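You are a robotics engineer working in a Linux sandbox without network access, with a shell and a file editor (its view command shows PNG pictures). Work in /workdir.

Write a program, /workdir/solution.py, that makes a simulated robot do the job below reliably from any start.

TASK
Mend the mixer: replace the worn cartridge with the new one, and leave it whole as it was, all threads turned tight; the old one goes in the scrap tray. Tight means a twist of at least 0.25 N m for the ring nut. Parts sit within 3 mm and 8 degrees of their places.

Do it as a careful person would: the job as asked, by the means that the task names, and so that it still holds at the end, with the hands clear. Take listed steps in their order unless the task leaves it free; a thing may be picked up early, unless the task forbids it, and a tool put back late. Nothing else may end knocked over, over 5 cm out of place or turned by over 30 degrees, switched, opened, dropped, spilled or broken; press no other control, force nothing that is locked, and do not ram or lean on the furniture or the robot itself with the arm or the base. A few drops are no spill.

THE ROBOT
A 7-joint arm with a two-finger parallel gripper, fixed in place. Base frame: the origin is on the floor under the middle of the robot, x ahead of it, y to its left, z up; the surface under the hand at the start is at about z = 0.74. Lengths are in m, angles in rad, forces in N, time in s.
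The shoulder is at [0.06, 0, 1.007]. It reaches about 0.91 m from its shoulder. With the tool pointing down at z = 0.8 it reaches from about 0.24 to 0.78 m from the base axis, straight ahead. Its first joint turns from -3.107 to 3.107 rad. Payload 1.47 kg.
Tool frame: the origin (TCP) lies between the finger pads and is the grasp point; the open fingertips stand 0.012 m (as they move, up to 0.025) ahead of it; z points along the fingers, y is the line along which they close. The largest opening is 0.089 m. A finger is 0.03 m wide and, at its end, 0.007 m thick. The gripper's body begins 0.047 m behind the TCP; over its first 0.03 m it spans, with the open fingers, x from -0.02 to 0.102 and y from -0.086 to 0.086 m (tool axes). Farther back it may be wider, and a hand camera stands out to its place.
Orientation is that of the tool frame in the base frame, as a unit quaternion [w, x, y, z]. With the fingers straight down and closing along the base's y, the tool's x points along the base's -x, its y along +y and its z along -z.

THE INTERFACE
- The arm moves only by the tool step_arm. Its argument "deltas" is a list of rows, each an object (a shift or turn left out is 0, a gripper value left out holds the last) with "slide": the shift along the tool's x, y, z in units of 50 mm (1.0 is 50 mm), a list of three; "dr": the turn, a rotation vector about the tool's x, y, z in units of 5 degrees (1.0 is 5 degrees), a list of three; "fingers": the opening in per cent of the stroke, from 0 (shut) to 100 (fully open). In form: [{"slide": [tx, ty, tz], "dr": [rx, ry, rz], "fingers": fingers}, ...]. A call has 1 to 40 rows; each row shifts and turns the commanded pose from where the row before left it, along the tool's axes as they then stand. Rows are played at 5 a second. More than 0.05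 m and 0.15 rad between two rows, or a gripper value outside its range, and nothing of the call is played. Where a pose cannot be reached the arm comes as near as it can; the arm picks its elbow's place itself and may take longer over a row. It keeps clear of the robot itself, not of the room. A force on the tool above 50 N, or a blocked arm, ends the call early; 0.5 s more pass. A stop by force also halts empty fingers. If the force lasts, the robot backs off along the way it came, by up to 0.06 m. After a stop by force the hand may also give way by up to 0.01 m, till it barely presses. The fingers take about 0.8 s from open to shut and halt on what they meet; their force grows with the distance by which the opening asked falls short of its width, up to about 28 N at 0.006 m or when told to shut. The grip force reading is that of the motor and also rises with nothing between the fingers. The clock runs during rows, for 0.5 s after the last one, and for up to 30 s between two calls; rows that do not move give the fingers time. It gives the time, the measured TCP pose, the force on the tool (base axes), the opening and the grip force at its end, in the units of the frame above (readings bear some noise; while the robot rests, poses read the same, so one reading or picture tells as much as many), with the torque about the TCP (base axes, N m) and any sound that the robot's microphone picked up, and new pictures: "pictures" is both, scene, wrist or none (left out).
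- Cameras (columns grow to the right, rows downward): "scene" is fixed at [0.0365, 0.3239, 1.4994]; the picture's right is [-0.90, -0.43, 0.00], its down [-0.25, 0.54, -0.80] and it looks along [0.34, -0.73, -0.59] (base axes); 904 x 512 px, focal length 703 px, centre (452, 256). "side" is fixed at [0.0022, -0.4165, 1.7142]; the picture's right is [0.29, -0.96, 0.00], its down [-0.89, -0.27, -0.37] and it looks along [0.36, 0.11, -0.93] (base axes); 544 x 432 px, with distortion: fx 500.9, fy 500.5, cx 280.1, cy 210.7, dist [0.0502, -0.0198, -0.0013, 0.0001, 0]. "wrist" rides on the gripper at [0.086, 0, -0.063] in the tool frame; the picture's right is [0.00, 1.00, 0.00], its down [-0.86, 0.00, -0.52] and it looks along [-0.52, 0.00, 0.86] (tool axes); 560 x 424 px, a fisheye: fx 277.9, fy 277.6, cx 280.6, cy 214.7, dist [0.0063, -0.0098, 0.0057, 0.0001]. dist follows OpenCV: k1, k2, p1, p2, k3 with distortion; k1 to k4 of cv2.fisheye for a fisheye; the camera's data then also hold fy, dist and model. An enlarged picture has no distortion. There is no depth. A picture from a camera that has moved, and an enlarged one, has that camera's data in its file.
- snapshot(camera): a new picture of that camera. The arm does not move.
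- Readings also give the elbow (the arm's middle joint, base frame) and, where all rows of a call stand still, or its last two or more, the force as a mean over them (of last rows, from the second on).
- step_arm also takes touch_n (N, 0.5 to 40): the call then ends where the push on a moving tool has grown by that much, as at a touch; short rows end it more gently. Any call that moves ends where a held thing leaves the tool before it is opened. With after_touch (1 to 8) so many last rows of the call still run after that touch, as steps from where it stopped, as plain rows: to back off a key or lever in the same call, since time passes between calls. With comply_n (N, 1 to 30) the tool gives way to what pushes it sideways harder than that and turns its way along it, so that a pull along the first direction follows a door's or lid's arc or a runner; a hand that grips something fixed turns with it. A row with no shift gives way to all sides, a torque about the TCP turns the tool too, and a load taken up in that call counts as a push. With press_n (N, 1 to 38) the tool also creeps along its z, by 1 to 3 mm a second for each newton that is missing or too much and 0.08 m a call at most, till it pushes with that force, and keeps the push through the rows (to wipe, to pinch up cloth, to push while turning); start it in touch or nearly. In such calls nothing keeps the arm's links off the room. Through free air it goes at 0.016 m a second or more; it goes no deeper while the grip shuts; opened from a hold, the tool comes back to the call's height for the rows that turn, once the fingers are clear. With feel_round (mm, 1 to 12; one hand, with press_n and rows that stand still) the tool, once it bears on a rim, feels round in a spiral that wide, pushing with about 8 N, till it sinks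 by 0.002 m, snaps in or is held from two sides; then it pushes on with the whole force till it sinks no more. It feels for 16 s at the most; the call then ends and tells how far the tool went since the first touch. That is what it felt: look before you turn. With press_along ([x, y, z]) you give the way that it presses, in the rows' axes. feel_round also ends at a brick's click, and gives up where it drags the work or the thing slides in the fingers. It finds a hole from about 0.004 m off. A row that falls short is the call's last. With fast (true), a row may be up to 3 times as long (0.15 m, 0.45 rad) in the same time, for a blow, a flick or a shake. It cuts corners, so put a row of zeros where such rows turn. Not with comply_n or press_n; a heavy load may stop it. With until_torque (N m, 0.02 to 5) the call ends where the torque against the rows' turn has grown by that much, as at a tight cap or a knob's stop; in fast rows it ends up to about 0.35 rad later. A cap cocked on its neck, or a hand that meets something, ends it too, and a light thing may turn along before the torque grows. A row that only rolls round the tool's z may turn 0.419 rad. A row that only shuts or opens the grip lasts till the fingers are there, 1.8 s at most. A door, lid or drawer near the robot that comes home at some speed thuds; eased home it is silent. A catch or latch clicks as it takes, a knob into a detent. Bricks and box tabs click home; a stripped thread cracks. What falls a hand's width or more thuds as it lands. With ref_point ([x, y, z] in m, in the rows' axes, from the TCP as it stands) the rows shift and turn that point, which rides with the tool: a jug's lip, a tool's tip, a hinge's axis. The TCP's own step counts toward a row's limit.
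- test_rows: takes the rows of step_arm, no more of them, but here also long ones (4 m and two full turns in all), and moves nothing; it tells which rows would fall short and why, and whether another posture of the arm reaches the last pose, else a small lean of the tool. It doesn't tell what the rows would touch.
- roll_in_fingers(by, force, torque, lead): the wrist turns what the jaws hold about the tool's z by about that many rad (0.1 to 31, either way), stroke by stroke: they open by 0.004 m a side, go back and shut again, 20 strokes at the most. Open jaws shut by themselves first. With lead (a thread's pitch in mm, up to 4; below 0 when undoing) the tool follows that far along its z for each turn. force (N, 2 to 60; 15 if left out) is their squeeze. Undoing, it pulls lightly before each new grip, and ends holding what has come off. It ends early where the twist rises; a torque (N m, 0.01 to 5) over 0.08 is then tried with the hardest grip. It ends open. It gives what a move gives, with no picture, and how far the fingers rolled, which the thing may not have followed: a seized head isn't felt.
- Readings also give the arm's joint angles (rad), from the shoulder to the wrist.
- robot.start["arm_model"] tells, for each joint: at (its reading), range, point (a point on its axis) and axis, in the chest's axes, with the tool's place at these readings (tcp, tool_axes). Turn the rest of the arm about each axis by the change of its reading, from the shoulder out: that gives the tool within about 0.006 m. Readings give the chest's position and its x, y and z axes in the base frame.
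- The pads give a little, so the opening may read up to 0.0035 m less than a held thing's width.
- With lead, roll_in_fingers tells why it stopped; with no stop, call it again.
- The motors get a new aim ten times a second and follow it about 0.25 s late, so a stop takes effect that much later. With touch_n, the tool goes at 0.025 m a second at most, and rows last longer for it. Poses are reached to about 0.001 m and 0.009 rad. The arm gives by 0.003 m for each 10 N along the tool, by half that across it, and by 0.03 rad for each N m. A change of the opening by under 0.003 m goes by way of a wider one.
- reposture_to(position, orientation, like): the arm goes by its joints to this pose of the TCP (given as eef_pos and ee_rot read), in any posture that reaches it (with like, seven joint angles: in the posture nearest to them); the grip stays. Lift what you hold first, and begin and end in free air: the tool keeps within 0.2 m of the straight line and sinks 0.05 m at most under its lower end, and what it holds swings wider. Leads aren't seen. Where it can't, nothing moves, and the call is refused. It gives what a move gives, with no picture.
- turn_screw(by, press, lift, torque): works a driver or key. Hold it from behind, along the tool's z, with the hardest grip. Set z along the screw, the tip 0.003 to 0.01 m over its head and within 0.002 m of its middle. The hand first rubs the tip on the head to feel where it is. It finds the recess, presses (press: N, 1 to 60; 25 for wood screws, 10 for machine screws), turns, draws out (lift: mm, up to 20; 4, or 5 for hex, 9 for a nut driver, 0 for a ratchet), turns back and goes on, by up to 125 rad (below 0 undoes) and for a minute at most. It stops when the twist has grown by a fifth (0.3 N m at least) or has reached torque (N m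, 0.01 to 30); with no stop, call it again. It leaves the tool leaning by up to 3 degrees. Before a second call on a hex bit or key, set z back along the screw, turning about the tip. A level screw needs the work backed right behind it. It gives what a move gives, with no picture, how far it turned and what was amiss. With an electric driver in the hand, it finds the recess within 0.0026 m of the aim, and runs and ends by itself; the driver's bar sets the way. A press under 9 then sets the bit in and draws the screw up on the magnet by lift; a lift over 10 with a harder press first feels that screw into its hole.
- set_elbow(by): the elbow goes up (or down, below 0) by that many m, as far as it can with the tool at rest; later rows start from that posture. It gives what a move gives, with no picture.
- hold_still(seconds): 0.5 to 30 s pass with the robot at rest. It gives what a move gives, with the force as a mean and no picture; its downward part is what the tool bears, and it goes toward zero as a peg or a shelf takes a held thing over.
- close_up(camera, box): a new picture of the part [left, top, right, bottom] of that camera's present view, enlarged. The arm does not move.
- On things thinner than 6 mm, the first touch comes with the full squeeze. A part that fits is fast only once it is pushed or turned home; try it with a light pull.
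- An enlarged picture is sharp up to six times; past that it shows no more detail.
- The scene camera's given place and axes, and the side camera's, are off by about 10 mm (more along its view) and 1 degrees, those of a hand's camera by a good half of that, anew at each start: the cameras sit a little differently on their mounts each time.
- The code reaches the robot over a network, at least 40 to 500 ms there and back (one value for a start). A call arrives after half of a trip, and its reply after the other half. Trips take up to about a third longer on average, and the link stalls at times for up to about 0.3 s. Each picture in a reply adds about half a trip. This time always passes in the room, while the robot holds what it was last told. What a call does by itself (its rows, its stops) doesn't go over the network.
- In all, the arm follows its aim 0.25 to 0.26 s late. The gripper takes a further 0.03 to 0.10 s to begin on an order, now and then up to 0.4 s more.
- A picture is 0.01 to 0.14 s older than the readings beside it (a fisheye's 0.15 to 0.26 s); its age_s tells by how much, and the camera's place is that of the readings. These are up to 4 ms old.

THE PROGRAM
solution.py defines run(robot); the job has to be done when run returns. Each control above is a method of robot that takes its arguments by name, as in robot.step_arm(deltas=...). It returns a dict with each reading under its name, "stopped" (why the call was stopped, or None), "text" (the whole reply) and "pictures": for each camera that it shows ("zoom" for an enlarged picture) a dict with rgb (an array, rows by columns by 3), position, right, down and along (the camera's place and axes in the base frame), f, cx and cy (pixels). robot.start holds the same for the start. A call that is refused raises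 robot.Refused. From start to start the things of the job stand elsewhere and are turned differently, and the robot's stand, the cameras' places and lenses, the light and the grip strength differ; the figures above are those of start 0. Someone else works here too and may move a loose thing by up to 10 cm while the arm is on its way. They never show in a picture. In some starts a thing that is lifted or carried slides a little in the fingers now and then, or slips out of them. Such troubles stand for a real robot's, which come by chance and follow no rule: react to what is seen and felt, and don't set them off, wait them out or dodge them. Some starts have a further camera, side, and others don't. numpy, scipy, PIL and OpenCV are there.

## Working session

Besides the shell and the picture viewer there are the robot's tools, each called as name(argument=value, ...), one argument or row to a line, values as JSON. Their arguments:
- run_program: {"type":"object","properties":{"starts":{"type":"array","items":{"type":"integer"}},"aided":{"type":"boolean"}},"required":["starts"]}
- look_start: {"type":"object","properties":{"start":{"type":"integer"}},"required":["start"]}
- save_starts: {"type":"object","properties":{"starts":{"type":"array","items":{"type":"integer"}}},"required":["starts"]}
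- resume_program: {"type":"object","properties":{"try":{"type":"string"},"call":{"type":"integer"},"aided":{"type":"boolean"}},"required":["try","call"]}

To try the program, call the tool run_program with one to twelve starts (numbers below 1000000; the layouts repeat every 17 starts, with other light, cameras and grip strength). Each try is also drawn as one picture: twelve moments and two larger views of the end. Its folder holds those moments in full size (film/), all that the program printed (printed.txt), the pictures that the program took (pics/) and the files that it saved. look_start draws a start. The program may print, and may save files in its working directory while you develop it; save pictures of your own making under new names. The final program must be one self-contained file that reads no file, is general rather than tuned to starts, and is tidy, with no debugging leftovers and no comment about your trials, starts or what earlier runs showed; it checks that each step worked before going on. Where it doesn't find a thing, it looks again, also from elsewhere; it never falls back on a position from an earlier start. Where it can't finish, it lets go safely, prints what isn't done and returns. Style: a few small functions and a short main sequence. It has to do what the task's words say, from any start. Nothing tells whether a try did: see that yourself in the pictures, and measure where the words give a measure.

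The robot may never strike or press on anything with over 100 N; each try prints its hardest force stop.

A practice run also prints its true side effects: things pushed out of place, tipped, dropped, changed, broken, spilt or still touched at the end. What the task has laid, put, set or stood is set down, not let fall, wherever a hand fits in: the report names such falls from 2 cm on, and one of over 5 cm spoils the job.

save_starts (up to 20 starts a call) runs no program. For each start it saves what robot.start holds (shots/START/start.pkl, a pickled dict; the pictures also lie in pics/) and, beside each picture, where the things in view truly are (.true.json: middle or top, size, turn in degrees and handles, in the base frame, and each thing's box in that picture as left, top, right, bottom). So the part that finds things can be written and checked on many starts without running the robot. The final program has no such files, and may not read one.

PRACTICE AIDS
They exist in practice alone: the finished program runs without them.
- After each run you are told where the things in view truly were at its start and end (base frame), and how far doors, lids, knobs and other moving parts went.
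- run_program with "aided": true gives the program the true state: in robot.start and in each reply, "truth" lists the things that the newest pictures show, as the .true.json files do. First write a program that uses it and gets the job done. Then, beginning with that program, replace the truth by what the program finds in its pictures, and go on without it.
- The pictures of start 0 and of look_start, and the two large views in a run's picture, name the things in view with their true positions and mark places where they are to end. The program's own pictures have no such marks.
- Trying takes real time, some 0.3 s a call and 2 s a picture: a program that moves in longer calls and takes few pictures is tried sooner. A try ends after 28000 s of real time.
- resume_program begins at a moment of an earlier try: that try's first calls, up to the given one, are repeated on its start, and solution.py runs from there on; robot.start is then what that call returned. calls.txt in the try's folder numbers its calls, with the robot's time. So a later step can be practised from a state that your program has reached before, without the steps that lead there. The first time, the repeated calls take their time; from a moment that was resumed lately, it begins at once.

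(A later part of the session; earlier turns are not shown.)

```bash
cd /workdir; cat src/c_arm.py src/d_bench.py
```

```text
# ---------------------------------------------------------------- the arm and its camera

SHOULDER = np.array([0.06, 0.0, 0.0])
FULL_OPENING = 0.0889
ROLL_LIMIT = 2.7
EASY_REACH, REACH = 0.685, 0.713  # with the tool pointing down: high over the mat, and just over it


def down(yaw, lean=0.0):
    """The orientation of the tool pointing down, or leaning so that its camera side rises."""
    return turn(yaw * UP) @ turn([0, -lean, 0]) @ np.diag([1.0, -1.0, -1.0])


def yaw_of(rot):
    return np.arctan2(rot[1, 0] + rot[0, 1], rot[0, 0] - rot[1, 1])


def bearing(place):
    """The heading of a place from the shoulder."""
    return np.arctan2(place[..., 1], place[..., 0] - SHOULDER[0])


def roll_at(place, yaw):
    """The angle of the last joint with the elbow up and the tool pointing down."""
    return wrap(bearing(place) - yaw)


def tip_length(opening):
    """How far the fingertips stand ahead of the TCP."""
    return np.sqrt(0.055 ** 2 - (opening / 2 - 0.009) ** 2) - 0.030


def row(start, end):
    """The row of step_arm that leads from one pose to another."""
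    (pos, rot), (to_pos, to_rot) = start, end
    return {"slide": (rot.T @ (to_pos - pos) / 0.05).tolist(),
            "dr": (Rotation.from_matrix(rot.T @ to_rot).as_rotvec(degrees=True) / 5).tolist()}


class Arm:
    """Moves in the base frame, with the tool pointing down unless a lean is set."""

    def __init__(self, robot):
        self.robot, self.now = robot, robot.start
        self.aim = self.pos, self.rot  # estimate of the pose that the robot was last told
        self.grip, self.lean = None, 0.0
        self.snapped = False  # whether the latest snap or pop heard was a snap

    @property
    def pos(self):
        return np.array(self.now["eef_pos"])

    @property
    def rot(self):
        return Rotation.from_quat(np.roll(self.now["ee_rot"], -1)).as_matrix()

    @property
    def yaw(self):
        return yaw_of(self.aim[1])

    def reachable(self, pos):
        """The point itself, or the highest one below it that the tool can reach."""
        level = self.robot.start["chest position"][2] - 0.247
        room = np.sqrt(max(0.644 ** 2 - (apart(pos, SHOULDER) - 0.076) ** 2, 0.05 ** 2))
        return np.array([pos[0], pos[1], min(pos[2], level + room)])

    def play(self, rows, **options):
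        """Play rows; tells whether they ran to their end."""
        for first in range(0, len(rows), 40):
            self.now = self.robot.step_arm(deltas=rows[first:first + 40], **options)
            for sound in re.findall("snap|pop", str(self.now.get("heard"))):
                self.snapped = sound == "snap"
            if self.now["stopped"]:
                break
        pos, rot = self.aim
        trust = 1 if self.now["stopped"] or "press_n" in options or np.linalg.norm(self.pos - pos) > 0.003 else 0.5
        self.aim = (pos + trust * (self.pos - pos),
                    rot @ turn(trust * Rotation.from_matrix(rot.T @ self.rot).as_rotvec()))
        if self.grip and self.now["opening"] < self.grip.part.width - 0.005:
            part, self.grip = self.grip.part, None
            raise Setback(f"the {part.name} slipped out of the fingers")
        return not self.now["stopped"]

    def move(self, pos, yaw=None, step=0.03, **options):
        """Move in a line, rolling the way that keeps the last joint in its range."""
        start, rot = self.aim
        yaw = self.yaw if yaw is None else yaw
        roll = self.now["joint angles"][6]
        roll += wrap(roll_at(start, self.yaw) - roll)
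        swing = wrap(bearing(pos) - bearing(start)) + roll - roll_at(pos, yaw)
        tilt = Rotation.from_matrix(rot @ down(self.yaw, self.lean).T).as_rotvec()
        count = int(max(np.linalg.norm(pos - start) / step, (abs(swing) + np.linalg.norm(tilt)) / 0.135)) + 1
        poses = [self.aim] + [(self.reachable(start + t * (pos - start)),
                               turn((1 - t) * tilt) @ down(self.yaw + t * swing, self.lean))
                              for t in np.arange(1, count + 1) / count]
        if max(np.linalg.norm(b[0] - a[0]) for a, b in zip(poses, poses[1:])) > 0.049 and step > 0.002:
            return self.move(pos, yaw, step / 2, **options)
        self.aim = poses[-1]
        return self.play([row(a, b) for a, b in zip(poses, poses[1:])], **options)

    def go(self, pos, yaw=None, step=None):
        """Move through free air, gently when carrying, and make sure of having arrived."""
        yaw = self.yaw if yaw is None else yaw
        step = step or (0.012 if self.grip else 0.03)
        for _ in range(3):
            if not self.move(pos, yaw, step) and "left the tool" not in self.now["stopped"]:
                break
            if np.linalg.norm(self.pos - self.reachable(pos)) < 0.007 and abs(wrap(yaw_of(self.rot) - yaw)) < 0.05:
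                return
        raise Setback(f"the hand did not get to {np.round(pos, 3)}")

    def settle(self, pos, yaw=None, within=0.0007):
        """Go to a pose and correct what is left of the error sideways."""
        yaw = self.yaw if yaw is None else yaw
        for _ in range(20):
            self.go(pos, yaw)
            if apart(self.pos, pos) < within:
                return

    def level(self, z):
        """The point at a height over or under the tool."""
        return np.array([*self.aim[0][:2], z])

    def lower(self, z, force):
        """Go down until the tool bears on something with a force; False if it gets to z instead."""
        for _ in range(TRIES):
            self.move(self.level(z), step=0.002, touch_n=5)
            if self.pos[2] < z + 0.002:
                return False
            self.play([{}] * 6, press_n=force)
            if self.now["force"][2] > force / 2:
                return True
        return False

    def spin(self, angle, rise=0.0, step=0.3, **options):
        """Roll the tool, clockwise as seen from above; tells whether it went all the way."""
        count = int(np.ceil(abs(angle) / step))
        pos, rot = self.aim
        self.aim = pos + rise * UP, rot @ turn(angle * UP)
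        return self.play([row((pos, rot), (pos + rise / count * UP, rot @ turn(angle / count * UP)))] * count,
                         **options)

    def rock(self, middle, reaches):
        """Move to and fro along the tool's y; gives the middle between the places reached."""
        across, ends = heading(self.yaw + np.pi / 2), []
        for count, reach in enumerate(reaches):
            self.move(middle + (-1) ** count * reach * across, step=0.004)
            ends.append((self.pos - middle) @ across)
        self.move(middle)
        return middle + np.mean(ends) * across

    def fingers(self, opening):
        """Shut or open the fingers, which lets go of what they held; gives the opening reached."""
        self.grip = None
        self.play([{"fingers": min(100, 100 * opening / FULL_OPENING)}, {}, {}])
        return self.now["opening"]

    def raise_elbow(self):
        """Bring the elbow back over the arm if it has swung aside, where it would cost reach."""
        if abs(self.now["joint angles"][2]) > 0.5:
            like = [float(bearing(self.pos)), 0.2, 0, 1.6, 0, 1.4, float(roll_at(self.pos, self.yaw))]
            try:
                self.now = self.robot.reposture_to(position=self.now["eef_pos"],
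                                                   orientation=self.now["ee_rot"], like=like)
                self.aim = self.pos, self.rot
            except self.robot.Refused:
                pass


def corrected(camera, rot, error):
    """A hand camera's data with the error of its mount (shift and turn, tool axes) taken out."""
    twist = turn(rot @ error[3:])
    axes = {axis: twist @ camera[axis] for axis in ("right", "down", "along")}
    return dict(camera, position=camera["position"] + rot @ error[:3], **axes)


class Eye:
    """The wrist camera."""

    def __init__(self, arm):
        self.arm, self.white, self.error = arm, None, np.zeros(6)
        self.first = arm.now["pictures"]["wrist"], arm.pos, arm.rot

    def look(self, point=None, radius=None):
        """A new picture: the whole of it, or enlarged round a point."""
        arm = self.arm
        arm.play([{}])
        if point is None:
            camera = arm.robot.snapshot(camera="wrist")["pictures"]["wrist"]
        else:
            camera = arm.robot.close_up(camera="wrist", box=self.box(point, radius))["pictures"]["zoom"]
        return View(corrected(camera, arm.rot, self.error), self.white)

    def box(self, point, radius):
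        """The part of the present picture that shows the surroundings of a point."""
        camera, pos, rot = self.first
        point = pos + rot @ self.arm.rot.T @ (point - self.arm.pos)
        size = np.array(camera["rgb"].shape[1::-1])
        half = int(np.clip(camera["f"] * radius / np.linalg.norm(point - camera["position"]), 45, 160))
        centre = np.clip(project(camera, point).astype(int), half, size - half)
        return [*(centre - half).tolist(), *(centre + half).tolist()]

    def balance(self, view, mixer):
        """Take the colour balance from the mat round the mixer."""
        points = grid(mixer, 0.15, 0.005)
        colours = resample(view.camera, view.rgb, points)[apart(points, mixer) > 0.07]
        self.white = np.nanmedian(colours, 0) / MAT_RGB


# ---------------------------------------------------------------- the parts and the bench

# width: between the fingers; hold: height of the fingertips over the part's foot when gripped;
# seat, rim: height of its foot over the table when fitted, and where it can first meet the mixer;
# top, probe: height at which fingertips of that opening meet the fitted part;
# flats: the turn between two ways of gripping it (0 if it is round).
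Part = namedtuple("Part", "name pattern fallen width hold seat rim top probe flats radius height lever")
HANDLE = Part("handle", DOTS, HANDLE_FALLEN, 0.0375, 0.004, 0.120, 0.138, 0.1467, 0, np.pi, 0.019, 0.035, 0.072)
DOME = Part("dome", DOME_TOP, None, 0.0545, 0.003, 0.088, 0.106, 0.1167, 0.03, 0, 0.028, 0.029, 0)
NUT = Part("ring nut", NUT_TOP, NUT_FALLEN, 0.048, 0.003, 0.089, 0.106, 0.106, 0.03, 0, 0.024, 0.017, 0)
WORN = Part("worn cartridge", WORN_BODY, WORN_FALLEN, 0.0238, 0.0425, 0.063, 0.101, 0.138, 0, 0, 0.018, 0.075, 0)
NEW = Part("new cartridge", NEW_BODY, NEW_FALLEN, 0.009, 0.059, 0.063, 0.101, 0.138, 0, np.pi / 2, 0.018, 0.075, 0)

# A toppled part is carried with the tool at a twist to it, and stood up by quarter turns about its y,
# along which it has its girth. For each of the turns the fingertips go to a point (x, height) of it.
Toppled = namedtuple("Toppled", "name width hold flats twist girth turns")
ON_ITS_SIDE = Toppled("toppled handle", 0.028, 0.006, np.pi, np.pi / 2, 0.0375, [(-0.017, 0.0165)])
ROLLED = Toppled("toppled cartridge", 0.035, 0.008, np.pi, 0, 0.035, [(0, 0.0145)])
TOPPLED = {LEVER_LEFT: ON_ITS_SIDE, LEVER_RIGHT: ON_ITS_SIDE, NEW_DOWN: ROLLED, WORN_DOWN: ROLLED,
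           LEVER_DOWN: Toppled("toppled handle", 0.0375, 0.012, np.pi, np.pi / 2, 0.0375, [(-0.003, 0.0195)]),
           THREAD_UP: Toppled("toppled ring nut", 0.048, 0.003, 0, 0, 0.048, [(-0.006, 0.0095), (-0.008, 0.02)])}

TABLE_GUESS = 0.74
TRAVEL_HEIGHT, SURVEY_HEIGHT = 0.22, 0.28  # of the TCP over the table
FINGER_PLAY = 0.018  # how much wider than a part the fingers open
SLIDE_ROOM = 0.016  # how far a part may have slid down in the fingers
LOW, WALL = 0.035, 9.0  # heights taken for unknown things on the mat and beside it
ALL_YAWS = np.arange(16) * np.pi / 8


def footprint(place, yaw, radius, length, top):
    """Points round a disc that is drawn out along a heading, each with the height of its top."""
    points = [place + along * heading(yaw) + radius * heading(angle)
              for along in np.arange(0, length + 0.01, 0.012) for angle in ALL_YAWS]
    return np.array(points) * [1, 1, 0] + top * UP


def hand_boxes(part):
    """Fingers, knuckles and body of the hand at a part: underside, middle and half sizes of each."""
    half = (part.width + FINGER_PLAY) / 2
    return [(part.hold, (0, 0), (0.016, half + 0.02)),
            (part.hold + 0.03, (0, 0), (0.022, half + 0.04)),
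            (part.hold + 0.066, (0.033, 0), (0.077, 0.086))]


def clearance(points, boxes, places, yaw):
    """At each place, the least distance of some boxes from the points that stand as high as they."""
    room = np.full(len(places), 1.0)
    for underside, middle, half in boxes:
        local = (points[points[:, 2] > underside] - places[:, None]) @ turn(yaw * UP)
        room = np.minimum(room, box_distance(local[..., :2] - middle, half).min(1, initial=1))
    return room


def beyond_hull(mask, sweep):
    """Signed distance of each cell, in cells, from the convex hull of a mask swept along a vector."""
    points, outside = cv2.findNonZero(mask.astype(np.uint8)), np.ones(mask.shape, np.uint8)
    cv2.fillConvexPoly(outside, cv2.convexHull(np.vstack([points, points + sweep]).astype(np.int32)), 0)
    return cv2.distanceTransform(outside, cv2.DIST_L2, 5) - cv2.distanceTransform(1 - outside, cv2.DIST_L2, 5)


class Bench:
    """What stands where: the mixer, the mat, the tray and the parts on the mat."""

    def __init__(self, mixer, yaw, views):
        self.mixer, self.yaw = mixer, yaw
        self.away = heading(yaw + np.pi / 2) * np.sign(mixer @ heading(yaw + np.pi / 2))  # across the table
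        self.tray, self.lying, self.failed_yaws = None, {}, []
        cells = grid(mixer, 0.42, 0.005)
        mat = np.max([view.shows("mat", cells) for view in views], 0) > 0.5
        mat = cv2.morphologyEx(cv2.medianBlur(mat.astype(np.uint8), 3), cv2.MORPH_OPEN, np.ones((3, 3)))
        labels = cv2.connectedComponents(mat, connectivity=4)[1]
        near = labels[(apart(cells, mixer) < 0.14) & (mat > 0)]
        if near.size < 500:
            raise Setback("the mat round the mixer was not seen")
        mat = (labels == np.bincount(near).argmax()) & (apart(cells, mixer) > 0.06)
        self.beyond = beyond_hull(mat, np.zeros(2)) * 0.005
        walls = np.abs(beyond_hull(mat, -len(mat) * self.away[:2]) * 0.005 - 0.034) < 0.007  # open toward the robot
        cells, mat, beyond, walls = (plan[::2, ::2] for plan in (cells, mat, self.beyond, walls))
        self.spots, cells = cells[mat], cells * [1, 1, 0]
        self.obstacles = np.vstack([cells[~mat & (beyond < 0.012)] + LOW * UP, cells[walls] + WALL * UP,
                                    footprint(mixer, yaw, 0.028, 0, WORN.top),
                                    footprint(mixer, yaw, 0.013, 0.1, 0.1)])

    def on_mat(self, places, margin):
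        """How far to trust finds at some places: less at the mat's edge, where the white table shows,
        and not at all on the mixer or more than a margin off the mat."""
        index = np.rint((places - self.mixer) / 0.005).astype(int) + len(self.beyond) // 2
        index = np.clip(index, 0, len(self.beyond) - 1)
        beyond = self.beyond[index[..., 1], index[..., 0]]
        return np.interp(beyond, (-0.03, -0.01), (1, 0.85)) * (beyond < margin) * (apart(places, self.mixer) > 0.045)

    def neighbours(self, part):
        """The footprints of the other parts on the mat; the worn cartridge's place is kept from the start."""
        return {other: footprint(found.place, found.yaw, other.radius, other.lever, other.height)
                for other, found in {WORN: self.tray, **self.lying}.items() if found and other is not part}

    def best_pose(self, part, boxes, places, yaws, costs=0):
        """The place and tool yaw, out of some, that leave most room, and that room."""
        points, poses = np.vstack([self.obstacles, *self.neighbours(part).values()]), []
        for yaw in yaws:
            room = clearance(points, boxes, places, yaw)
            roll = np.maximum(np.abs(roll_at(places, yaw)), abs(roll_at(self.mixer, yaw)))
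            failures = sum(np.cos(yaw - other) > 0.6 for other in self.failed_yaws)
            worth = np.minimum(room, 0.015) + 10 * np.minimum(room, 0) - costs - 0.02 * failures \
                - 0.001 * roll - 10 * (roll > ROLL_LIMIT)
            best = worth.argmax()
            poses.append((worth[best], places[best], yaw, room[best]))
        return max(poses, key=lambda pose: pose[0])[1:]

    def grip_pose(self, part, found):
        """Where to grip a part on the mat."""
        yaws = found.yaw + np.arange(0, 6.2, part.flats) if part.flats else ALL_YAWS
        if part is HANDLE:
            yaws = [yaw for yaw in yaws if abs(roll_at(self.mixer, self.yaw + yaw - found.yaw)) < ROLL_LIMIT]
        return self.best_pose(part, hand_boxes(part), found.place[None], yaws)[:2]

    def carrying_pose(self, found):
        """Where to grip a toppled part."""
        toppled = TOPPLED[found.posture]
        return self.grip_pose(toppled, found._replace(yaw=found.yaw + toppled.twist))

    def in_the_way(self, part):
        """The parts that the hand would meet even at the best grip of another."""
        place, yaw = self.grip_pose(part, self.lying[part])
        return [other for other, points in self.neighbours(part).items()
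                if other is not WORN and clearance(points, hand_boxes(part), place[None], yaw)[0] < 0]

    def spot_costs(self, farthest):
        """Spots are better near the mixer, back from the table's edge, and well within reach."""
        reach, depth = apart(self.spots, SHOULDER), self.spots @ self.away
        return 0.02 * apart(self.spots, self.mixer) + 0.2 * np.maximum(depth.min() + 0.11 - depth, 0) \
            + np.abs(reach - np.clip(reach, 0.33, farthest)) + 10 * (reach > EASY_REACH)

    def parking_boxes(self, grip):
        part = grip.part
        own = (0, (np.cos(grip.yaw) * part.lever / 2, 0), (part.radius + part.lever / 2, part.radius))
        return hand_boxes(part) + [own]

    def parking_pose(self, grip):
        """A free spot for the held part."""
        return self.best_pose(grip.part, self.parking_boxes(grip), self.spots, ALL_YAWS, self.spot_costs(0.66))[:2]

    def still_free(self, view, grip, place, yaw):
        """Whether a picture shows room at a parking spot; if it doesn't, the spot is given up."""
        cells = grid(place, 0.06 + grip.part.lever / 2, 0.005)
        tops = cells * [1, 1, 0] + LOW * UP
        taken = view.shows("blue red" if grip.part is HANDLE else "blue red brass gleam silver", cells) > 0.7
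        taken = cv2.erode(taken.astype(np.uint8), np.ones((2, 2))) > 0
        free = clearance(tops[taken], self.parking_boxes(grip), place[None], yaw)[0] > -0.002
        self.spots = self.spots[free | (apart(self.spots, place) > 0.04)]
        return free

    def turning_pose(self, posture):
        """A spot for a toppled part, with room for the hand to lean both ways."""
        boxes = [(0, (-0.02, 0), (0.045, 0.05)), (0.04, (0.065, 0), (0.075, 0.04)),
                 (0.04, (-0.09, 0), (0.08, 0.075)), (0.09, (-0.16, 0), (0.15, 0.055))]
        boxes += [(0, outline.offset, np.add(outline.box, outline.radius + 0.005)) for outline in posture]
        yaws = [yaw for yaw in ALL_YAWS if abs(roll_at(self.mixer, yaw)) > 1.2]
        return self.best_pose(TOPPLED[posture], boxes, self.spots, yaws, self.spot_costs(0.55))[:2]

    def tray_pose(self, tray):
        """Where to stand the worn cartridge in the tray."""
        shifts = grid(np.zeros(3), 1, 0.5).reshape(-1, 3) * [0.012, 0.022, 0]
        places = tray.place + shifts @ turn(-tray.yaw * UP)
        costs = 0.05 * apart(places, tray.place) + np.maximum(apart(places, SHOULDER) - 0.69, 0)
        return self.best_pose(WORN, hand_boxes(WORN), places, ALL_YAWS, costs)[:2]


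def mixer_guesses(pictures):
    """Places where the cameras show a wooden board on the mat, the best agreed on first."""
    centre = SHOULDER + TABLE_GUESS * UP
    finds = [View(camera).find(BOARD, centre, 0.75, lambda places: apart(places, centre) < 0.75)
             for camera in pictures]
    finds = [found for found in finds if found]
    finds.sort(key=lambda a: -a.score - sum(b.score for b in finds if apart(a.place, b.place) < 0.07))
    return [found.place for found in finds]


def find_mixer(arm, eye):
    """Bring the hand over the mixer and give its rough place."""
    pictures = list(arm.robot.start["pictures"].values())
    for direction in (0, 0.7, 1.4, -0.7, -1.4, None):
        for guess in mixer_guesses(pictures):
            arm.raise_elbow()
            arm.go(guess - 0.05 * heading(bearing(guess)) + (SURVEY_HEIGHT + 0.03) * UP, bearing(guess))
            view = eye.look()
            board = view.find(BOARD, guess, 0.1)
            if board:
                eye.balance(view, board.place)
                foot = board.place + HANDLE.seat * UP
                handle = eye.look(foot + DOT_HEIGHT * UP, 0.08).find(DOTS, foot, 0.06)
                if handle:
                    return handle.place - HANDLE.seat * UP
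                eye.white = None
        if direction is not None:
            arm.go(SHOULDER + 0.36 * heading(direction) + (TABLE_GUESS + 0.38) * UP, direction)
            pictures = [eye.look().camera, arm.robot.snapshot(camera="scene")["pictures"]["scene"]]
    raise Setback("the mixer was not found")


def dots_of(mixer, yaw):
    """The red and the blue dot of the fitted handle."""
    middle = mixer + (HANDLE.seat + DOT_HEIGHT) * UP
    return middle + np.outer([1, -1], 0.004 * heading(yaw + np.pi / 2))


def calibrate(sightings, guess, height_doubt):
    """The camera's error, and the mixer's place and yaw, that explain sightings of the dots."""
    def misses(x):
        dots, out = dots_of(x[6:9], x[9]), []
        for camera, rot, seen in sightings:
            scale = np.linalg.norm(dots[0] - camera["position"]) / camera["f"]
            out.append((project(corrected(camera, rot, x[:6]), dots) - project(camera, seen)) * scale)
        return np.r_[np.ravel(out) / 0.0002, x[:3] / 0.006, x[3:6] / 0.01, (x[8] - guess[2]) / height_doubt]

    red, blue = sightings[0][2]
    start = [*np.zeros(6), *guess, np.arctan2(*(red - blue)[1::-1]) - np.pi / 2]
    fit = least_squares(misses, start, loss="soft_l1", f_scale=2, x_scale=0.001)
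    if np.median(np.abs(fit.fun)) > 2:
        raise Setback("the pictures of the handle do not agree")
    return fit.x[:6], fit.x[6:9], fit.x[9]


def feel_top(arm, mixer, part, force=10, seconds=0):
    """Press the fingertips on the mixer; gives how much higher they stop than on a fitted part."""
    arm.fingers(part.probe)
    expected = mixer + (part.top + tip_length(part.probe)) * UP
    arm.settle(expected + 0.04 * UP)
    touched = arm.lower(expected[2] - 0.016, 10)
    excess = arm.pos[2] - expected[2]
    if touched and seconds:
        arm.play([{}] * 5 * seconds, press_n=force)
    arm.go(expected + 0.04 * UP, step=0.01)
    return excess if touched else -np.inf


def survey(arm, eye):
    """Find the mixer, calibrate the wrist camera on its handle, and map the mat."""
    eye.error, eye.white = np.zeros(6), None
    guess = find_mixer(arm, eye)
    arm.raise_elbow()
    sightings, wide = [], []
    for roll, height in [(roll, SURVEY_HEIGHT) for roll in (2.3, 0.8, -0.8, -2.3)] \
            + [(roll, TRAVEL_HEIGHT - 0.015) for roll in (-2.0, 0, 2.0)]:
        arm.go(guess + height * UP, bearing(guess) - roll)
        view = eye.look(dots_of(guess, 0)[0], 0.04)
        handle = view.find(DOTS, guess + HANDLE.seat * UP, 0.035)
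        if handle:
            sightings.append((view.camera, arm.rot, dots_of(handle.place - HANDLE.seat * UP, handle.yaw)))
        if height == SURVEY_HEIGHT:
            wide.append((eye.look().camera, arm.rot))
    if len(sightings) < 5:
        raise Setback("the handle was not seen from enough sides")
    _, mixer, _ = calibrate(sightings, guess, 0.01)
    excess = feel_top(arm, mixer, HANDLE)
    if np.isinf(excess):
        raise Setback("the handle was not felt")
    eye.error, mixer, yaw = calibrate(sightings, mixer + excess * UP, 0.0001)
    views = [View(corrected(camera, rot, eye.error), eye.white) for camera, rot in wide]
    bench = Bench(mixer, yaw, views)
    bench.tray = best_find(bench, views, TRAY_RIM)
    bench.lying[NEW] = best_find(bench, views, NEW_BODY)
    return bench


def find_on_mat(bench, view, pattern, near, reach, margin=0.1):
    """A thing on or beside the mat, within reach of a place; None if the picture doesn't show it."""
    found = view.find(pattern, near, reach, lambda places: bench.on_mat(places, margin))
    if found and pattern is NEW_BODY:
        yaw = cartridge_yaw(view, found.place)
        return None if yaw is None else found._replace(yaw=yaw)
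    return found


def best_find(bench, views, pattern, margin=0.03):
    """The clearest sight of a thing anywhere on the mat in some pictures, or None."""
    low, high = bench.spots.min(0), bench.spots.max(0)
    reach = (high - low).max() / 2 + margin
    finds = [find_on_mat(bench, view, pattern, (low + high) / 2, reach, margin) for view in views]
    return max(filter(None, finds), key=lambda found: found.score, default=None)
```

```bash
cd /workdir; cat src/e_job.py; cat dev/build.sh; cat dev/x_lay.py; cat dev/x_drop.py
```

```text
# ---------------------------------------------------------------- the job

Grip = namedtuple("Grip", "part offset yaw")  # the part's foot in tool axes; its yaw less the tool's
PITCH = 0.0015
STROKE = 4.4  # the hand's turn for one grip of the nut
THREAD_LENGTH = 0.0044
TIGHT = 0.25  # N m
SEAT_TOLERANCE = 0.0015


class Job:
    def __init__(self, arm, eye, bench):
        self.arm, self.eye, self.bench = arm, eye, bench
        self.mixer = bench.mixer

    def rise(self):
        self.arm.go(self.arm.level(self.mixer[2] + TRAVEL_HEIGHT))

    def travel(self, place, yaw, height=TRAVEL_HEIGHT):
        """Go over a place. Wide turns are made over the mixer, where the hand has room all round."""
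        arm = self.arm
        if apart(place, SHOULDER) > REACH:
            raise Setback(f"{np.round(place, 3)} is out of reach")
        if arm.pos[2] < self.mixer[2] + TRAVEL_HEIGHT - 0.01:
            self.rise()
        arm.raise_elbow()
        if abs(roll_at(self.mixer, yaw) - roll_at(self.mixer, arm.yaw)) > 0.25:
            if apart(arm.pos, self.mixer) > 0.01:
                arm.go(self.mixer + height * UP)
            arm.go(self.mixer + height * UP, yaw)
        arm.go(place + height * UP, yaw)

    def scan(self, pattern):
        """Seek a thing all over the mat: from over the mixer, then from beside it."""
        for shift, rolls in ((0, (2.3, 0.8, -0.8, -2.3)), (0.07, (-2.6, -1.55, -0.5, 0.5, 1.55, 2.6))):
            for roll in rolls:
                yaw = bearing(self.mixer) - roll
                place = self.mixer - shift * heading(yaw)
                self.travel(place if apart(place, SHOULDER) < EASY_REACH else self.mixer, yaw, SURVEY_HEIGHT)
                found = best_find(self.bench, [self.eye.look()], pattern, margin=0.03 + shift)
                if found:
                    return found
        return None

    def visit(self, name, pattern, known, choose_pose, last_resort=lambda: None):
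        """Go over a thing on the mat, following it if it has been moved; gives it and the pose."""
        for _ in range(TRIES):
            known = known or self.scan(pattern) or last_resort()
            if not known:
                break
            place, yaw = choose_pose(known)
            self.travel(place, yaw)
            found = find_on_mat(self.bench, self.eye.look(known.place, 0.14), pattern, known.place, 0.11)
            if not found:
                self.bench.failed_yaws.append(yaw)
            elif apart(found.place, known.place) < 0.007 \
                    and abs(wrap(found.yaw - known.yaw, pattern.period or np.pi)) < 0.2:
                return found, place, yaw
            known = found
        raise Setback(f"the {name} was not found")

    def close_on(self, part):
        if abs(self.arm.fingers(0) - part.width) > 0.0025:
            raise Setback(f"the {part.name} is not between the fingers as it should be")

    def grasp(self, part, foot, part_yaw, yaw):
        """Come down round a part from straight above, and grip it."""
        arm = self.arm
        target = foot + (part.hold + tip_length(part.width)) * UP
        arm.settle(target + 0.035 * UP, yaw)
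        for _ in range(2):
            if arm.move(target, yaw, step=0.004, touch_n=7):
                break
        if arm.pos[2] > target[2] + 0.003:
            raise Setback(f"the fingers met something on their way to the {part.name}")
        self.close_on(part)
        return Grip(part, arm.rot.T @ (foot - arm.pos) * [1, 0, 1], wrap(part_yaw - yaw_of(arm.rot)))

    def lift(self, grip):
        self.arm.grip = grip
        self.arm.go(self.arm.level(self.arm.pos[2] + 0.012), step=0.003)
        self.rise()

    def take(self, part, found, yaw):
        """Grip and lift a thing on the mat. A yaw at which that fails is avoided the next time."""
        self.bench.failed_yaws.append(yaw)
        grip = self.grasp(part, found.place, found.yaw, yaw)
        self.bench.failed_yaws.clear()
        self.lift(grip)

    def pick_from_mat(self, part):
        arm, bench = self.arm, self.bench
        known, _, yaw = self.visit(part.name, part.pattern, bench.lying.pop(part),
                                   lambda found: bench.grip_pose(part, found),
                                   lambda: part.fallen and self.turn_over(part))
        bench.lying[part] = known
        arm.fingers(part.width + FINGER_PLAY)
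        arm.go(known.place + (part.hold + tip_length(part.width) + 0.055) * UP)
        view = self.eye.look(known.place + part.height * 0.6 * UP, 0.045)
        found = find_on_mat(bench, view, part.pattern, known.place, 0.015)
        if not found:
            bench.failed_yaws.append(yaw)
            raise Setback(f"the {part.name} is no longer where it was")
        self.take(part, found, yaw + wrap(found.yaw - known.yaw, part.flats) if part.flats else yaw)

    def pick_from_mixer(self, part):
        arm, bench = self.arm, self.bench
        yaw = self.mixer_yaw(0)
        self.travel(self.mixer, bearing(self.mixer) - STROKE / 2 if part is NUT else yaw)
        excess = feel_top(arm, self.mixer, part)
        if excess < -SEAT_TOLERANCE:
            bench.lying[part] = None
            return self.pick_from_mat(part)
        arm.fingers(part.width + FINGER_PLAY)
        grip = self.grasp(part, self.mixer + (part.seat + excess) * UP, bench.yaw, arm.yaw)
        if part is NUT:
            self.unscrew()
        self.lift(grip)

    def mixer_yaw(self, offset):
        """A tool yaw along the spout, forward or back, plus an offset, that the wrist allows."""
        yaw = self.bench.yaw + offset
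        return yaw if abs(roll_at(self.mixer, yaw)) < ROLL_LIMIT else yaw + np.pi

    def pick(self, part):
        """Take up a part from where it was last known to be."""
        if part in self.bench.lying:
            self.pick_from_mat(part)
        else:
            self.pick_from_mixer(part)

    def over(self, foot, yaw):
        """The TCP's place that brings the held part's foot to a point."""
        return foot - down(yaw) @ self.arm.grip.offset

    def let_go(self):
        self.arm.fingers(self.arm.grip.part.width + FINGER_PLAY)
        self.arm.go(self.arm.level(self.arm.pos[2] + 0.045), step=0.015)

    def set_down(self, place):
        """Lower the held part until it stands, and let go."""
        arm = self.arm
        target = self.over(place, arm.yaw)
        arm.go(target + (SLIDE_ROOM + 0.004) * UP)
        if not arm.lower(target[2] - 0.008, 4) or arm.pos[2] > target[2] + SLIDE_ROOM:
            raise Setback(f"the {arm.grip.part.name} did not come to stand")
        self.let_go()

    def park(self):
        """Stand the held part on a free spot of the mat."""
        grip = self.arm.grip
        for _ in range(TRIES):
            place, yaw = self.bench.parking_pose(grip)
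            self.travel(place, yaw)
            if self.bench.still_free(self.eye.look(), grip, place, yaw):
                self.bench.lying[grip.part] = Found(1, place, yaw + grip.yaw if grip.part.flats else 0)
                return self.set_down(place)
        raise Setback(f"no spot was free for the {grip.part.name}")

    def turn_over(self, part):
        """Seek a part that has toppled, carry it to a free spot and turn it there; gives where it is then."""
        arm, bench = self.arm, self.bench
        found, _, yaw = self.visit(part.name, part.fallen, None, bench.carrying_pose)
        standing = find_on_mat(bench, self.eye.look(found.place + 0.02 * UP, 0.06), part.pattern, found.place, 0.03)
        if standing:
            return standing
        toppled = TOPPLED[found.posture]
        arm.fingers(toppled.width + FINGER_PLAY)
        self.take(toppled, found, yaw)
        place, yaw = bench.turning_pose(found.posture)
        self.travel(place, yaw - arm.grip.yaw if toppled.flats else yaw)
        self.set_down(place)
        self.travel(place, yaw)
        for x, height in toppled.turns:
            self.quarter_turn(toppled._replace(width=toppled.girth), place + x * heading(yaw), height)
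        return Found(1, place, yaw)

    def quarter_turn(self, toppled, foot, height):
        """Grip a thing at a height over a point with the hand leaning one way; set it down leaning the other."""
        arm = self.arm
        arm.fingers(toppled.width + FINGER_PLAY)
        arm.lean = -0.52
        grip = foot + height * UP - tip_length(toppled.width) * down(arm.yaw, arm.lean)[:, 2]
        arm.settle(grip + 0.04 * UP)
        arm.move(grip, step=0.004, touch_n=7)
        self.close_on(toppled)
        arm.go(grip + 0.015 * UP, step=0.004)
        arm.lean = 0.93
        arm.go(grip + 0.015 * UP, step=0.004)
        arm.move(arm.level(foot[2] + 0.02), step=0.001, touch_n=3)
        arm.fingers(toppled.width + FINGER_PLAY)
        arm.go(arm.pos - 0.028 * heading(arm.yaw) + 0.002 * UP, step=0.004)
        arm.lean = 0
        self.rise()

    def remove(self, part):
        """Take a part off the mixer and park it."""
        if not self.arm.grip:
            self.pick(part)
        self.park()

    def make_room(self, part):
        """See how things lie round a part by now, and park those elsewhere that are in the way."""
        bench, near = self.bench, self.bench.lying[part].place
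        self.travel(*bench.grip_pose(part, bench.lying[part]))
        view = self.eye.look(near, 0.14)
        for other in bench.lying.keys() - {WORN}:
            bench.lying[other] = find_on_mat(bench, view, other.pattern, near, 0.11) or bench.lying[other]
        for other in bench.in_the_way(part):
            self.remove(other)

    def scrap(self):
        """Take the worn cartridge out and stand it in the tray."""
        bench = self.bench
        if not self.arm.grip:
            self.pick(WORN)
        bench.tray, place, _ = self.visit("scrap tray", TRAY_RIM, bench.tray, bench.tray_pose)
        bench.lying[WORN] = Found(1, place, 0)
        bench.failed_yaws.clear()
        self.set_down(place + 0.004 * UP)
        self.rise()
        if not self.eye.look(place + 0.03 * UP, 0.07).find(WORN_BODY, place + 0.004 * UP, 0.012):
            raise Setback("the worn cartridge does not show in the tray")

    def insert(self):
        """Bring the held part onto its place on the mixer, feeling for the way in, and let go."""
        arm, grip = self.arm, self.arm.grip
        part, yaw = grip.part, self.mixer_yaw(-grip.yaw if grip.part.flats else 0)
        self.travel(self.mixer, yaw)
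        self.bench.lying.pop(part, None)
        home = self.over(self.mixer + (part.seat + THREAD_LENGTH * (part is NUT)) * UP, yaw)
        above = self.over(self.mixer + (part.rim + SLIDE_ROOM) * UP, yaw)
        slack = SLIDE_ROOM if part is NEW else 0.002  # a cartridge that deep is in the bore
        arm.snapped = False
        for _ in range(3):
            arm.settle(above, yaw)
            arm.lower(home[2] - 0.005, 6)
            for _ in range(2):
                if not arm.snapped and arm.pos[2] > home[2] + slack:
                    arm.play([{}] * 4, press_n=10, feel_round=5)
            if arm.snapped or arm.pos[2] < home[2] + max(slack, 0.011):
                return self.let_go()
            arm.go(arm.level(above[2]), step=0.01)
        raise Setback(f"the {part.name} does not go onto the mixer")

    def install(self, part):
        """Fit a part, push it home with the fingertips, and make sure that it is seated."""
        arm = self.arm
        if arm.grip or (part not in self.bench.lying and self.stands_on_mixer(part)):
            self.remove(part)
        if self.bench.lying[part]:
            self.make_room(part)
        self.pick_from_mat(part)
        self.insert()
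        if part is NUT:
            self.screw_on()
        for force, seconds in ((10, 0), (10, 30), (25, 60)):
            if abs(feel_top(arm, self.mixer, part, force, seconds)) > SEAT_TOLERANCE:
                raise Setback(f"the {part.name} is not seated")
            if arm.snapped or part not in (DOME, HANDLE):
                return
        if part is DOME:
            raise Setback("the dome has not snapped on")

    def stands_on_mixer(self, part):
        self.travel(self.mixer, self.mixer_yaw(0))
        if feel_top(self.arm, self.mixer, part) < -SEAT_TOLERANCE:
            self.bench.lying[part] = None
        return part not in self.bench.lying

    def regrip_nut(self, z, roll):
        """Open, wind the hand back to a roll of the last joint, and grip the nut again."""
        arm = self.arm
        arm.fingers(NUT.width + FINGER_PLAY)
        arm.spin(roll - roll_at(self.mixer, arm.yaw), step=0.4)
        arm.settle(np.array([*self.mixer[:2], z]))
        self.close_on(NUT)

    def unscrew(self):
        """Turn the gripped nut back, stroke by stroke, until it follows a light pull."""
        arm, z = self.arm, self.arm.pos[2]
        rise, grips = PITCH * STROKE / (2 * np.pi), []
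        for stroke in range(1, 13):
            before = arm.pos, arm.rot
            arm.spin(-STROKE, rise)
            after = arm.pos, arm.rot
            arm.move(arm.level(arm.pos[2] + 0.007), step=0.001, touch_n=5)
            if arm.pos[2] > after[0][2] + 0.004:
                return self.refine_axis(grips)
            grips += [before, after]
            self.regrip_nut(z + min(stroke * rise, THREAD_LENGTH), STROKE / 2)
        raise Setback("the ring nut does not come off")

    def refine_axis(self, grips):
        """Correct the mixer's place: the threaded nut drew each grip to its middle, along the tool's y."""
        if len(grips) >= 4:
            offsets = [rot[:2, 1] @ (pos - self.mixer)[:2] for pos, rot in grips]
            self.mixer[:2] += np.linalg.lstsq([rot[:2, 1] for _, rot in grips], offsets, rcond=None)[0]

    def centre_cartridge(self):
        """Rock the stem between loose fingers, ever less, which leaves the cartridge in the middle
        of its bore. The handle does not hold on a stem that stands off the middle."""
        arm = self.arm
        stem = self.mixer + (NEW.seat + NEW.hold + 0.002 + tip_length(NEW.width)) * UP
        arm.fingers(NUT.width + FINGER_PLAY)
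        arm.go(stem, step=0.01)
        for offset in (0, np.pi / 2):
            arm.settle(stem, self.mixer_yaw(offset))
            arm.fingers(NEW.width + 0.003)
            middle = arm.rock(stem, [0.004] * 8)
            arm.rock(middle, np.linspace(0.0035, 0.0021, 14))
            arm.fingers(NEW.width + FINGER_PLAY)

    def screw_on(self):
        """Run the nut down its thread and tighten it."""
        arm = self.arm
        seated = self.mixer[2] + NUT.seat + NUT.hold + tip_length(NUT.width)
        z = seated + THREAD_LENGTH
        for stroke in range(12):
            if stroke == 2:
                self.centre_cartridge()
            self.regrip_nut(z, -STROKE / 2)
            ran_freely = arm.spin(STROKE, step=0.2, press_n=4, until_torque=TIGHT)
            z = max(arm.pos[2], seated)
            if not ran_freely and self.tighten(seated):
                arm.fingers(NUT.width + FINGER_PLAY)
                return arm.go(arm.level(seated + 0.045), step=0.015)
        raise Setback("the ring nut does not get tight")

    def tighten(self, z):
        """Turn on in small steps until the fingers slip; tells whether the twist was high enough."""
        self.regrip_nut(z, -0.7)
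        twists = []
        for _ in range(28):
            self.arm.spin(0.05)
            twists.append(self.arm.now["torque"][2])
        return np.convolve(twists, np.ones(4) / 4, "valid").max() > 1.25 * TIGHT

    def recover(self):
        """After a setback: free the fingers unless they hold a part, and get clear."""
        arm = self.arm
        if not arm.grip:
            arm.fingers(arm.now["opening"] + FINGER_PLAY)
        arm.lean = 0
        arm.move(arm.level(max(arm.pos[2], self.mixer[2] + TRAVEL_HEIGHT)), step=0.012)

    def attempt(self, step, *args):
        """Do a step, beginning it anew after setbacks; tells whether it is done."""
        for _ in range(TRIES):
            try:
                step(*args)
                return True
            except (Setback, self.arm.robot.Refused) as setback:
                print("Setback:", setback)
                self.recover()
        return False

    def work(self, steps):
        """Do steps in their order; gives the names of those that are left undone."""
        while steps and self.attempt(*steps[0][1:]):
            steps = steps[1:]
        self.attempt(self.stand_clear)
        return [step[0] for step in steps]

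    def stand_clear(self):
        if self.arm.grip:
            self.park()
        self.travel(self.mixer, self.arm.yaw, SURVEY_HEIGHT)


def run(robot):
    arm = Arm(robot)
    eye = Eye(arm)
    for _ in range(3):
        try:
            job = Job(arm, eye, survey(arm, eye))
            break
        except (Setback, robot.Refused) as setback:
            print("Setback:", setback)
            arm.move(arm.level(max(arm.pos[2], TABLE_GUESS + SURVEY_HEIGHT)))
    else:
        print("Not done: the mixer could not be measured, so nothing was touched.")
        return
    strip = [("take off the handle", job.remove, HANDLE),
             ("take off the dome", job.remove, DOME),
             ("unscrew the ring nut", job.remove, NUT)]
    swap = [("put the worn cartridge in the scrap tray", job.scrap),
            ("put in the new cartridge", job.install, NEW)]
    refit = [("screw the ring nut tight", job.install, NUT),
             ("put on the dome", job.install, DOME),
             ("put on the handle", job.install, HANDLE)]
    undone = job.work(strip + swap + refit)
    for _ in range(2):
        if not undone and not arm.snapped:
            print("The handle does not hold, so the cartridge is centred anew.")
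            undone = job.work(strip + refit)
    if not undone and not arm.snapped:
        undone = ["make the handle hold"]
    print("Not done: " + "; ".join(undone) if undone else "The mixer is mended.")
#!/bin/bash
cd /workdir; cat src/[a-e]_*.py > clean.py
if [ "$1" = final ]; then cp clean.py solution.py; else cat clean.py dev/harness.py $1 > solution.py; fi
python3 -c "import runpy;runpy.run_path('clean.py')" && python3 -m pyflakes clean.py 2>/dev/null; wc -l clean.py

def _st(job, name):
    job.arm.robot.snapshot(camera='wrist'); t = _truth[name]; return t['centre'], t['yaw'], t.get('tilt')
_TN = {'toppled handle': 'mixer handle', 'toppled ring nut': 'ring nut'}
_qt = Job.quarter_turn
def _dqt(self, toppled, *a):
    _qt(self, toppled, *a); print('TURNED', _st(self, _cur[0]))
Job.quarter_turn = _dqt
_cur = [None]
def _lay(job, part, name):
    arm = job.arm; grip = arm.grip; _cur[0] = name
    place, yaw = job.bench.turning_pose(NEW_DOWN)
    job.travel(place, yaw); job.bench.lying[part] = Found(1, place, 0)
    if part is NUT:
        job.set_down(place); job.rise(); t = TOPPLED[THREAD_UP]
        for x, h in t.turns[:1]: job.quarter_turn(t, place + x * heading(yaw), h)
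    else:
        arm.lean = 1.15; arm.go(place + 0.12 * UP - 0.05 * heading(yaw), step=0.006); arm.move(arm.level(place[2] + 0.03), step=0.003, touch_n=3)
        arm.fingers(0.06); arm.go(arm.pos - 0.03 * heading(yaw) + 0.02 * UP); arm.lean = 0; job.rise()
    print('LAID', _st(job, name))
_lay0 = _lay
def _lay(job, *a):
    try: _lay0(job, *a)
    except Setback as e: print('LAY FAILED', e); job.recover()
def _again(job, part):
    if not job.arm.grip: job.pick(part)
def _run(robot):
    arm = Arm(robot); eye = Eye(arm); job = Job(arm, eye, survey(arm, eye))
    for p in (HANDLE, DOME): job.attempt(job.remove, p)
    job.attempt(job.pick, NUT); _lay(job, NUT, 'ring nut')
    print('NUT', job.attempt(job.remove, NUT), _st(job, 'ring nut'))
    job.attempt(job.pick, WORN); _lay(job, WORN, 'worn cartridge')
    print('WORN', job.attempt(job.scrap), _st(job, 'worn cartridge'))
    job.attempt(job.pick_from_mat, NEW); _lay(job, NEW, 'new cartridge')
    print('NEW', job.attempt(job.remove, NEW), _st(job, 'new cartridge'))
TRIES = 3

class _Done(Exception): pass
_st = {'turned': 0, 'drops': 0}
_park, _turn_over = Job.park, Job.quarter_turn
def _tilt(job):
    job.arm.robot.snapshot(camera='wrist'); t = _truth['mixer handle']; return t['centre'], t['yaw'], t['tilt']
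def _dpark(self):
    arm = self.arm
    if _st['turned']:
        _park(self); self.rise(); print('END', _tilt(self)); raise _Done
    _st['drops'] += 1
    if _st['drops'] > 4: raise _Done
    place, yaw = self.bench.parking_pose(arm.grip)
    self.travel(place, yaw)
    self.bench.lying[HANDLE] = Found(1, place, yaw + arm.grip.yaw)
    rng = np.random.default_rng(int(arm.now['t'] * 100))
    arm.go(place + rng.uniform(0.09, 0.14) * UP)
    arm.play([{'dr': [rng.choice([-1, 1]) * rng.uniform(0.8, 1.6), 0, 0]}] * 3 + [{'dr': [0, 0, 0]}]); arm.aim = arm.pos, arm.rot
    arm.fingers(0.045); arm.go(arm.level(0.97)); print('DROPPED', _tilt(self))
    raise Setback('dropped by the harness')
def _dturn(self, *a):
    _st['turned'] += 1; _turn_over(self, *a); print('TURNED', _tilt(self))
Job.park, Job.quarter_turn = _dpark, _dturn
def run(robot):
    try: _run(_Spy(robot))
    except _Done: pass
```

```bash
cd /workdir; ls | head -80; cat dev/sum.py; cat dev/harness.py; cat dev/sub.py; cat dev/lib.py
```

```text
clean.py
dev
m.png
m_scene.png
m_wrist.png
pics
runs
shots
show.py
solution.py
src
src_054
src_ctx4
start0
import json,glob,re,sys
for r in sorted(glob.glob(f'/workdir/runs/{sys.argv[1]}_*')):
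    L=open(r+'/log.txt').read().split('\n')
    i=[k for k,l in enumerate(L) if l.startswith('FEEL dome')]
    snd=''.join(w[0] for l in L[i[-1] if i else 0:] for w in re.findall(r'\b(snap|pop)\b',l) if l.startswith('  #'))
    print(r.split('_')[-1],snd,*[l for l in L if l.startswith('RESID')],'| feel',*[l.split()[-2] for l in L if l.startswith('FEEL')][1:],'| rounds',sum('feel_round' in l for l in L),'| room',min([1]+[float(l.split()[-1]) for l in L if l.startswith('POSE')]),'| park',*[re.search(r'\[.*\]',l).group().replace(' ','') for l in L if re.match(r'POSE [a-z ]* \d{3} ',l)])


# ======== development harness (not part of the program) ========
import builtins as _b, json as _json, inspect as _ins
_log = open('log.txt', 'w'); _truth = {}; _n = [0]
np.set_printoptions(precision=4, suppress=True, linewidth=200)
def _p(*a): _b.print(*a, file=_log, flush=True)
def print(*a): _b.print(*a); _p('PRINT', *a)
def _who():
    return '>'.join(f.function for f in _ins.stack(0)[::-1] if f.function in ('quarter_turn','make_room','turn_over','survey','find_mixer','feel_top','scan','visit','grasp','lift','set_down','park','scrap','insert','unscrew','screw_on','centre_cartridge','tighten','recover','travel','let_go','pick_from_mat','pick_from_mixer'))
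class _Spy:
    def __init__(s, robot):
        s._r = robot; s.start = robot.start; s.Refused = robot.Refused; s._note(robot.start)
    def _note(s, r):
        for t in r.get('truth') or []: _truth[t['name']] = dict(t, n=_n[0])
    def __getattr__(s, name):
        def call(**k):
            r = getattr(s._r, name)(**k); _n[0] += 1; s._note(r)
            if name in ('snapshot', 'close_up'):
                _p('PIC', _json.dumps({'tag': _who(), 'n': _n[0], 'truth': {n: t for n, t in _truth.items() if any(w in n for w in ('cartridge','dome','mixer','nut','scrap','leaflet'))}}))
            else:
                R = Rotation.from_quat(np.roll(r['ee_rot'], -1)).as_matrix()
                _p('  #%d' % _n[0], name[:4], _who(), *[a for a in k if a not in ('deltas','position','orientation','like')], 't%.0f' % r['t'], r['eef_pos'], 'y%.1f' % np.degrees(yaw_of(R)), 'F', r['force'], 'T', r['torque'][2], 'o', r['opening'], 'j', *(r['joint angles'] if 'quarter_turn' in _who() else (r['joint angles'][2], r['joint angles'][6])), r.get('heard', ''), (r['stopped'] or '')[:70])
            return r
        return call
_NAMES = {id(DOTS): 'mixer handle', id(DOME_TOP): 'dome cover', id(NUT_TOP): 'ring nut', id(NEW_BODY): 'new cartridge', id(WORN_BODY): 'worn cartridge', id(TRAY_RIM): 'scrap', id(BOARD): 'board', id(HANDLE_FALLEN): 'toppled', id(NUT_FALLEN): 'fallen nut', id(NEW_FALLEN): 'fallen new', id(WORN_FALLEN): 'fallen worn'}
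def _where(name):
    t = _truth[name]; yaw = np.radians(t['yaw']); p = np.array(t.get('centre') or t['top'])
    return (p - 0.036 * heading(yaw) if name == 'mixer handle' else p), yaw, t.get('tilt')
_find = View.find
def _spy_find(self, pattern, near, reach, *a):
    f = _find(self, pattern, near, reach, *a); name = _NAMES.get(id(pattern), '?'); e = ''
    if f and name in _truth:
        p, y, tilt = _where(name); yy = cartridge_yaw(self, f.place) if name == 'new cartridge' else f.yaw if pattern.period else None
        e = 'err %.1f' % (apart(p, f.place) * 1000) + ('' if yy is None else ' yaw %.1f' % np.degrees(wrap(2 * (yy - y)) / 2))
    _p('FIND', _n[0], name, 'reach %.3f' % reach, 'none' if not f else '%.2f %s' % (f.score, f.place), e)
    return f
View.find = _spy_find
_cal = calibrate
def calibrate(*a):
    o = _cal(*a); _p('CAL', len(a[0]), o[0] * 1000, o[1], '%.1f' % np.degrees(o[2])); return o
_feel = feel_top
def feel_top(arm, m, part, *a):
    o = _feel(arm, m, part, *a); _p('FEEL', part.name, '%.1f' % (o * 1000), arm.snapped); return o
_best = Bench.best_pose
def _spy_best(self, part, boxes, places, yaws, costs=0):
    o = _best(self, part, boxes, places, yaws, costs)
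    _p('POSE', part.name, len(places), np.round((o[0] - self.mixer) @ turn(self.yaw * UP), 3)[:2], 'yaw %.0f room %.3f' % (np.degrees(wrap(o[1] - self.yaw)), o[2]))
    if len(places) > 100 and False:
        im = np.zeros((420, 420, 3), np.uint8)
        for pts, col in ((self.spots, (80, 80, 0)), (self.obstacles[self.obstacles[:, 2] < 0.05], (0, 255, 255)), (self.obstacles[self.obstacles[:, 2] > 0.05], (0, 0, 255)), (o[0][None], (255, 255, 255))):
            for q in (pts - self.mixer) @ turn(self.yaw * UP): cv2.circle(im, (int(210 + q[0] * 500), int(210 - q[1] * 500)), 2, col, -1)
        cv2.imwrite('map.png', im)
    return o
Bench.best_pose = _spy_best
_survey = survey
def survey(arm, eye):
    b = _survey(arm, eye); import pickle; pickle.dump({k: ({p.name: f and tuple(f[:3]) for p, f in v.items()} if k == 'lying' else v and tuple(v[:3]) if k == 'tray' else v) for k, v in vars(b).items()}, open('bench.pkl', 'wb')); _p('EYE', _json.dumps([eye.error.tolist(), eye.white.tolist(), b.mixer.tolist(), b.yaw])); return b
_run = run
def run(robot):
    _run(_Spy(robot))
def sub(f,*pairs):
    f='/workdir/src/'+f if '/' not in f else f
    s=open(f).read()
    for a,b in pairs:
        assert s.count(a)==1,(f,a,s.count(a)); s=s.replace(a,b)
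    open(f,'w').write(s)
import json, glob, os, sys
exec(open('/workdir/clean.py').read())
from PIL import Image
np.set_printoptions(precision=4, suppress=True, linewidth=200)
def eye_of(run):
    e = json.loads([l for l in open(f'/workdir/runs/{run}/log.txt') if l.startswith('EYE')][-1][4:])
    return np.array(e[0]), np.array(e[1]), np.array(e[2]), e[3]
_TOOL = np.array([[0, 1, 0], [-0.857, 0, -0.515], [-0.515, 0, 0.857]])
def load(path, base):
    c = json.load(open(path[:-4] + '.json')); c = {k: np.array(v) if isinstance(v, list) else v for k, v in c.items()}
    c['rgb'] = np.array(Image.open(path).convert('RGB'))
    err, white, M, Y = eye_of(base)
    r = c['right']; yaw = np.arctan2(r[1], r[0]) + np.pi / 2
    if 'zoom' in path:
        ws = sorted(glob.glob(os.path.dirname(path) + '/*wrist.json'))
    return View(corrected(c, down(yaw), err), white)
def plan(view, centre, yaw, h, half=0.07, cell=0.0004):
    pts = grid(np.zeros(3), half, cell) @ turn(-yaw * UP) + centre + h * UP
    im = np.nan_to_num(resample(view.camera, view.rgb, pts))[::-1].astype(np.uint8).copy()
    n = len(im) // 2
    for k in range(-7, 8):
        for j in range(-7, 8): cv2.circle(im, (int(n + k * 0.01 / cell), int(n + j * 0.01 / cell)), 2 if k == j == 0 else 1, (0, 255, 0), -1)
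    return im
```

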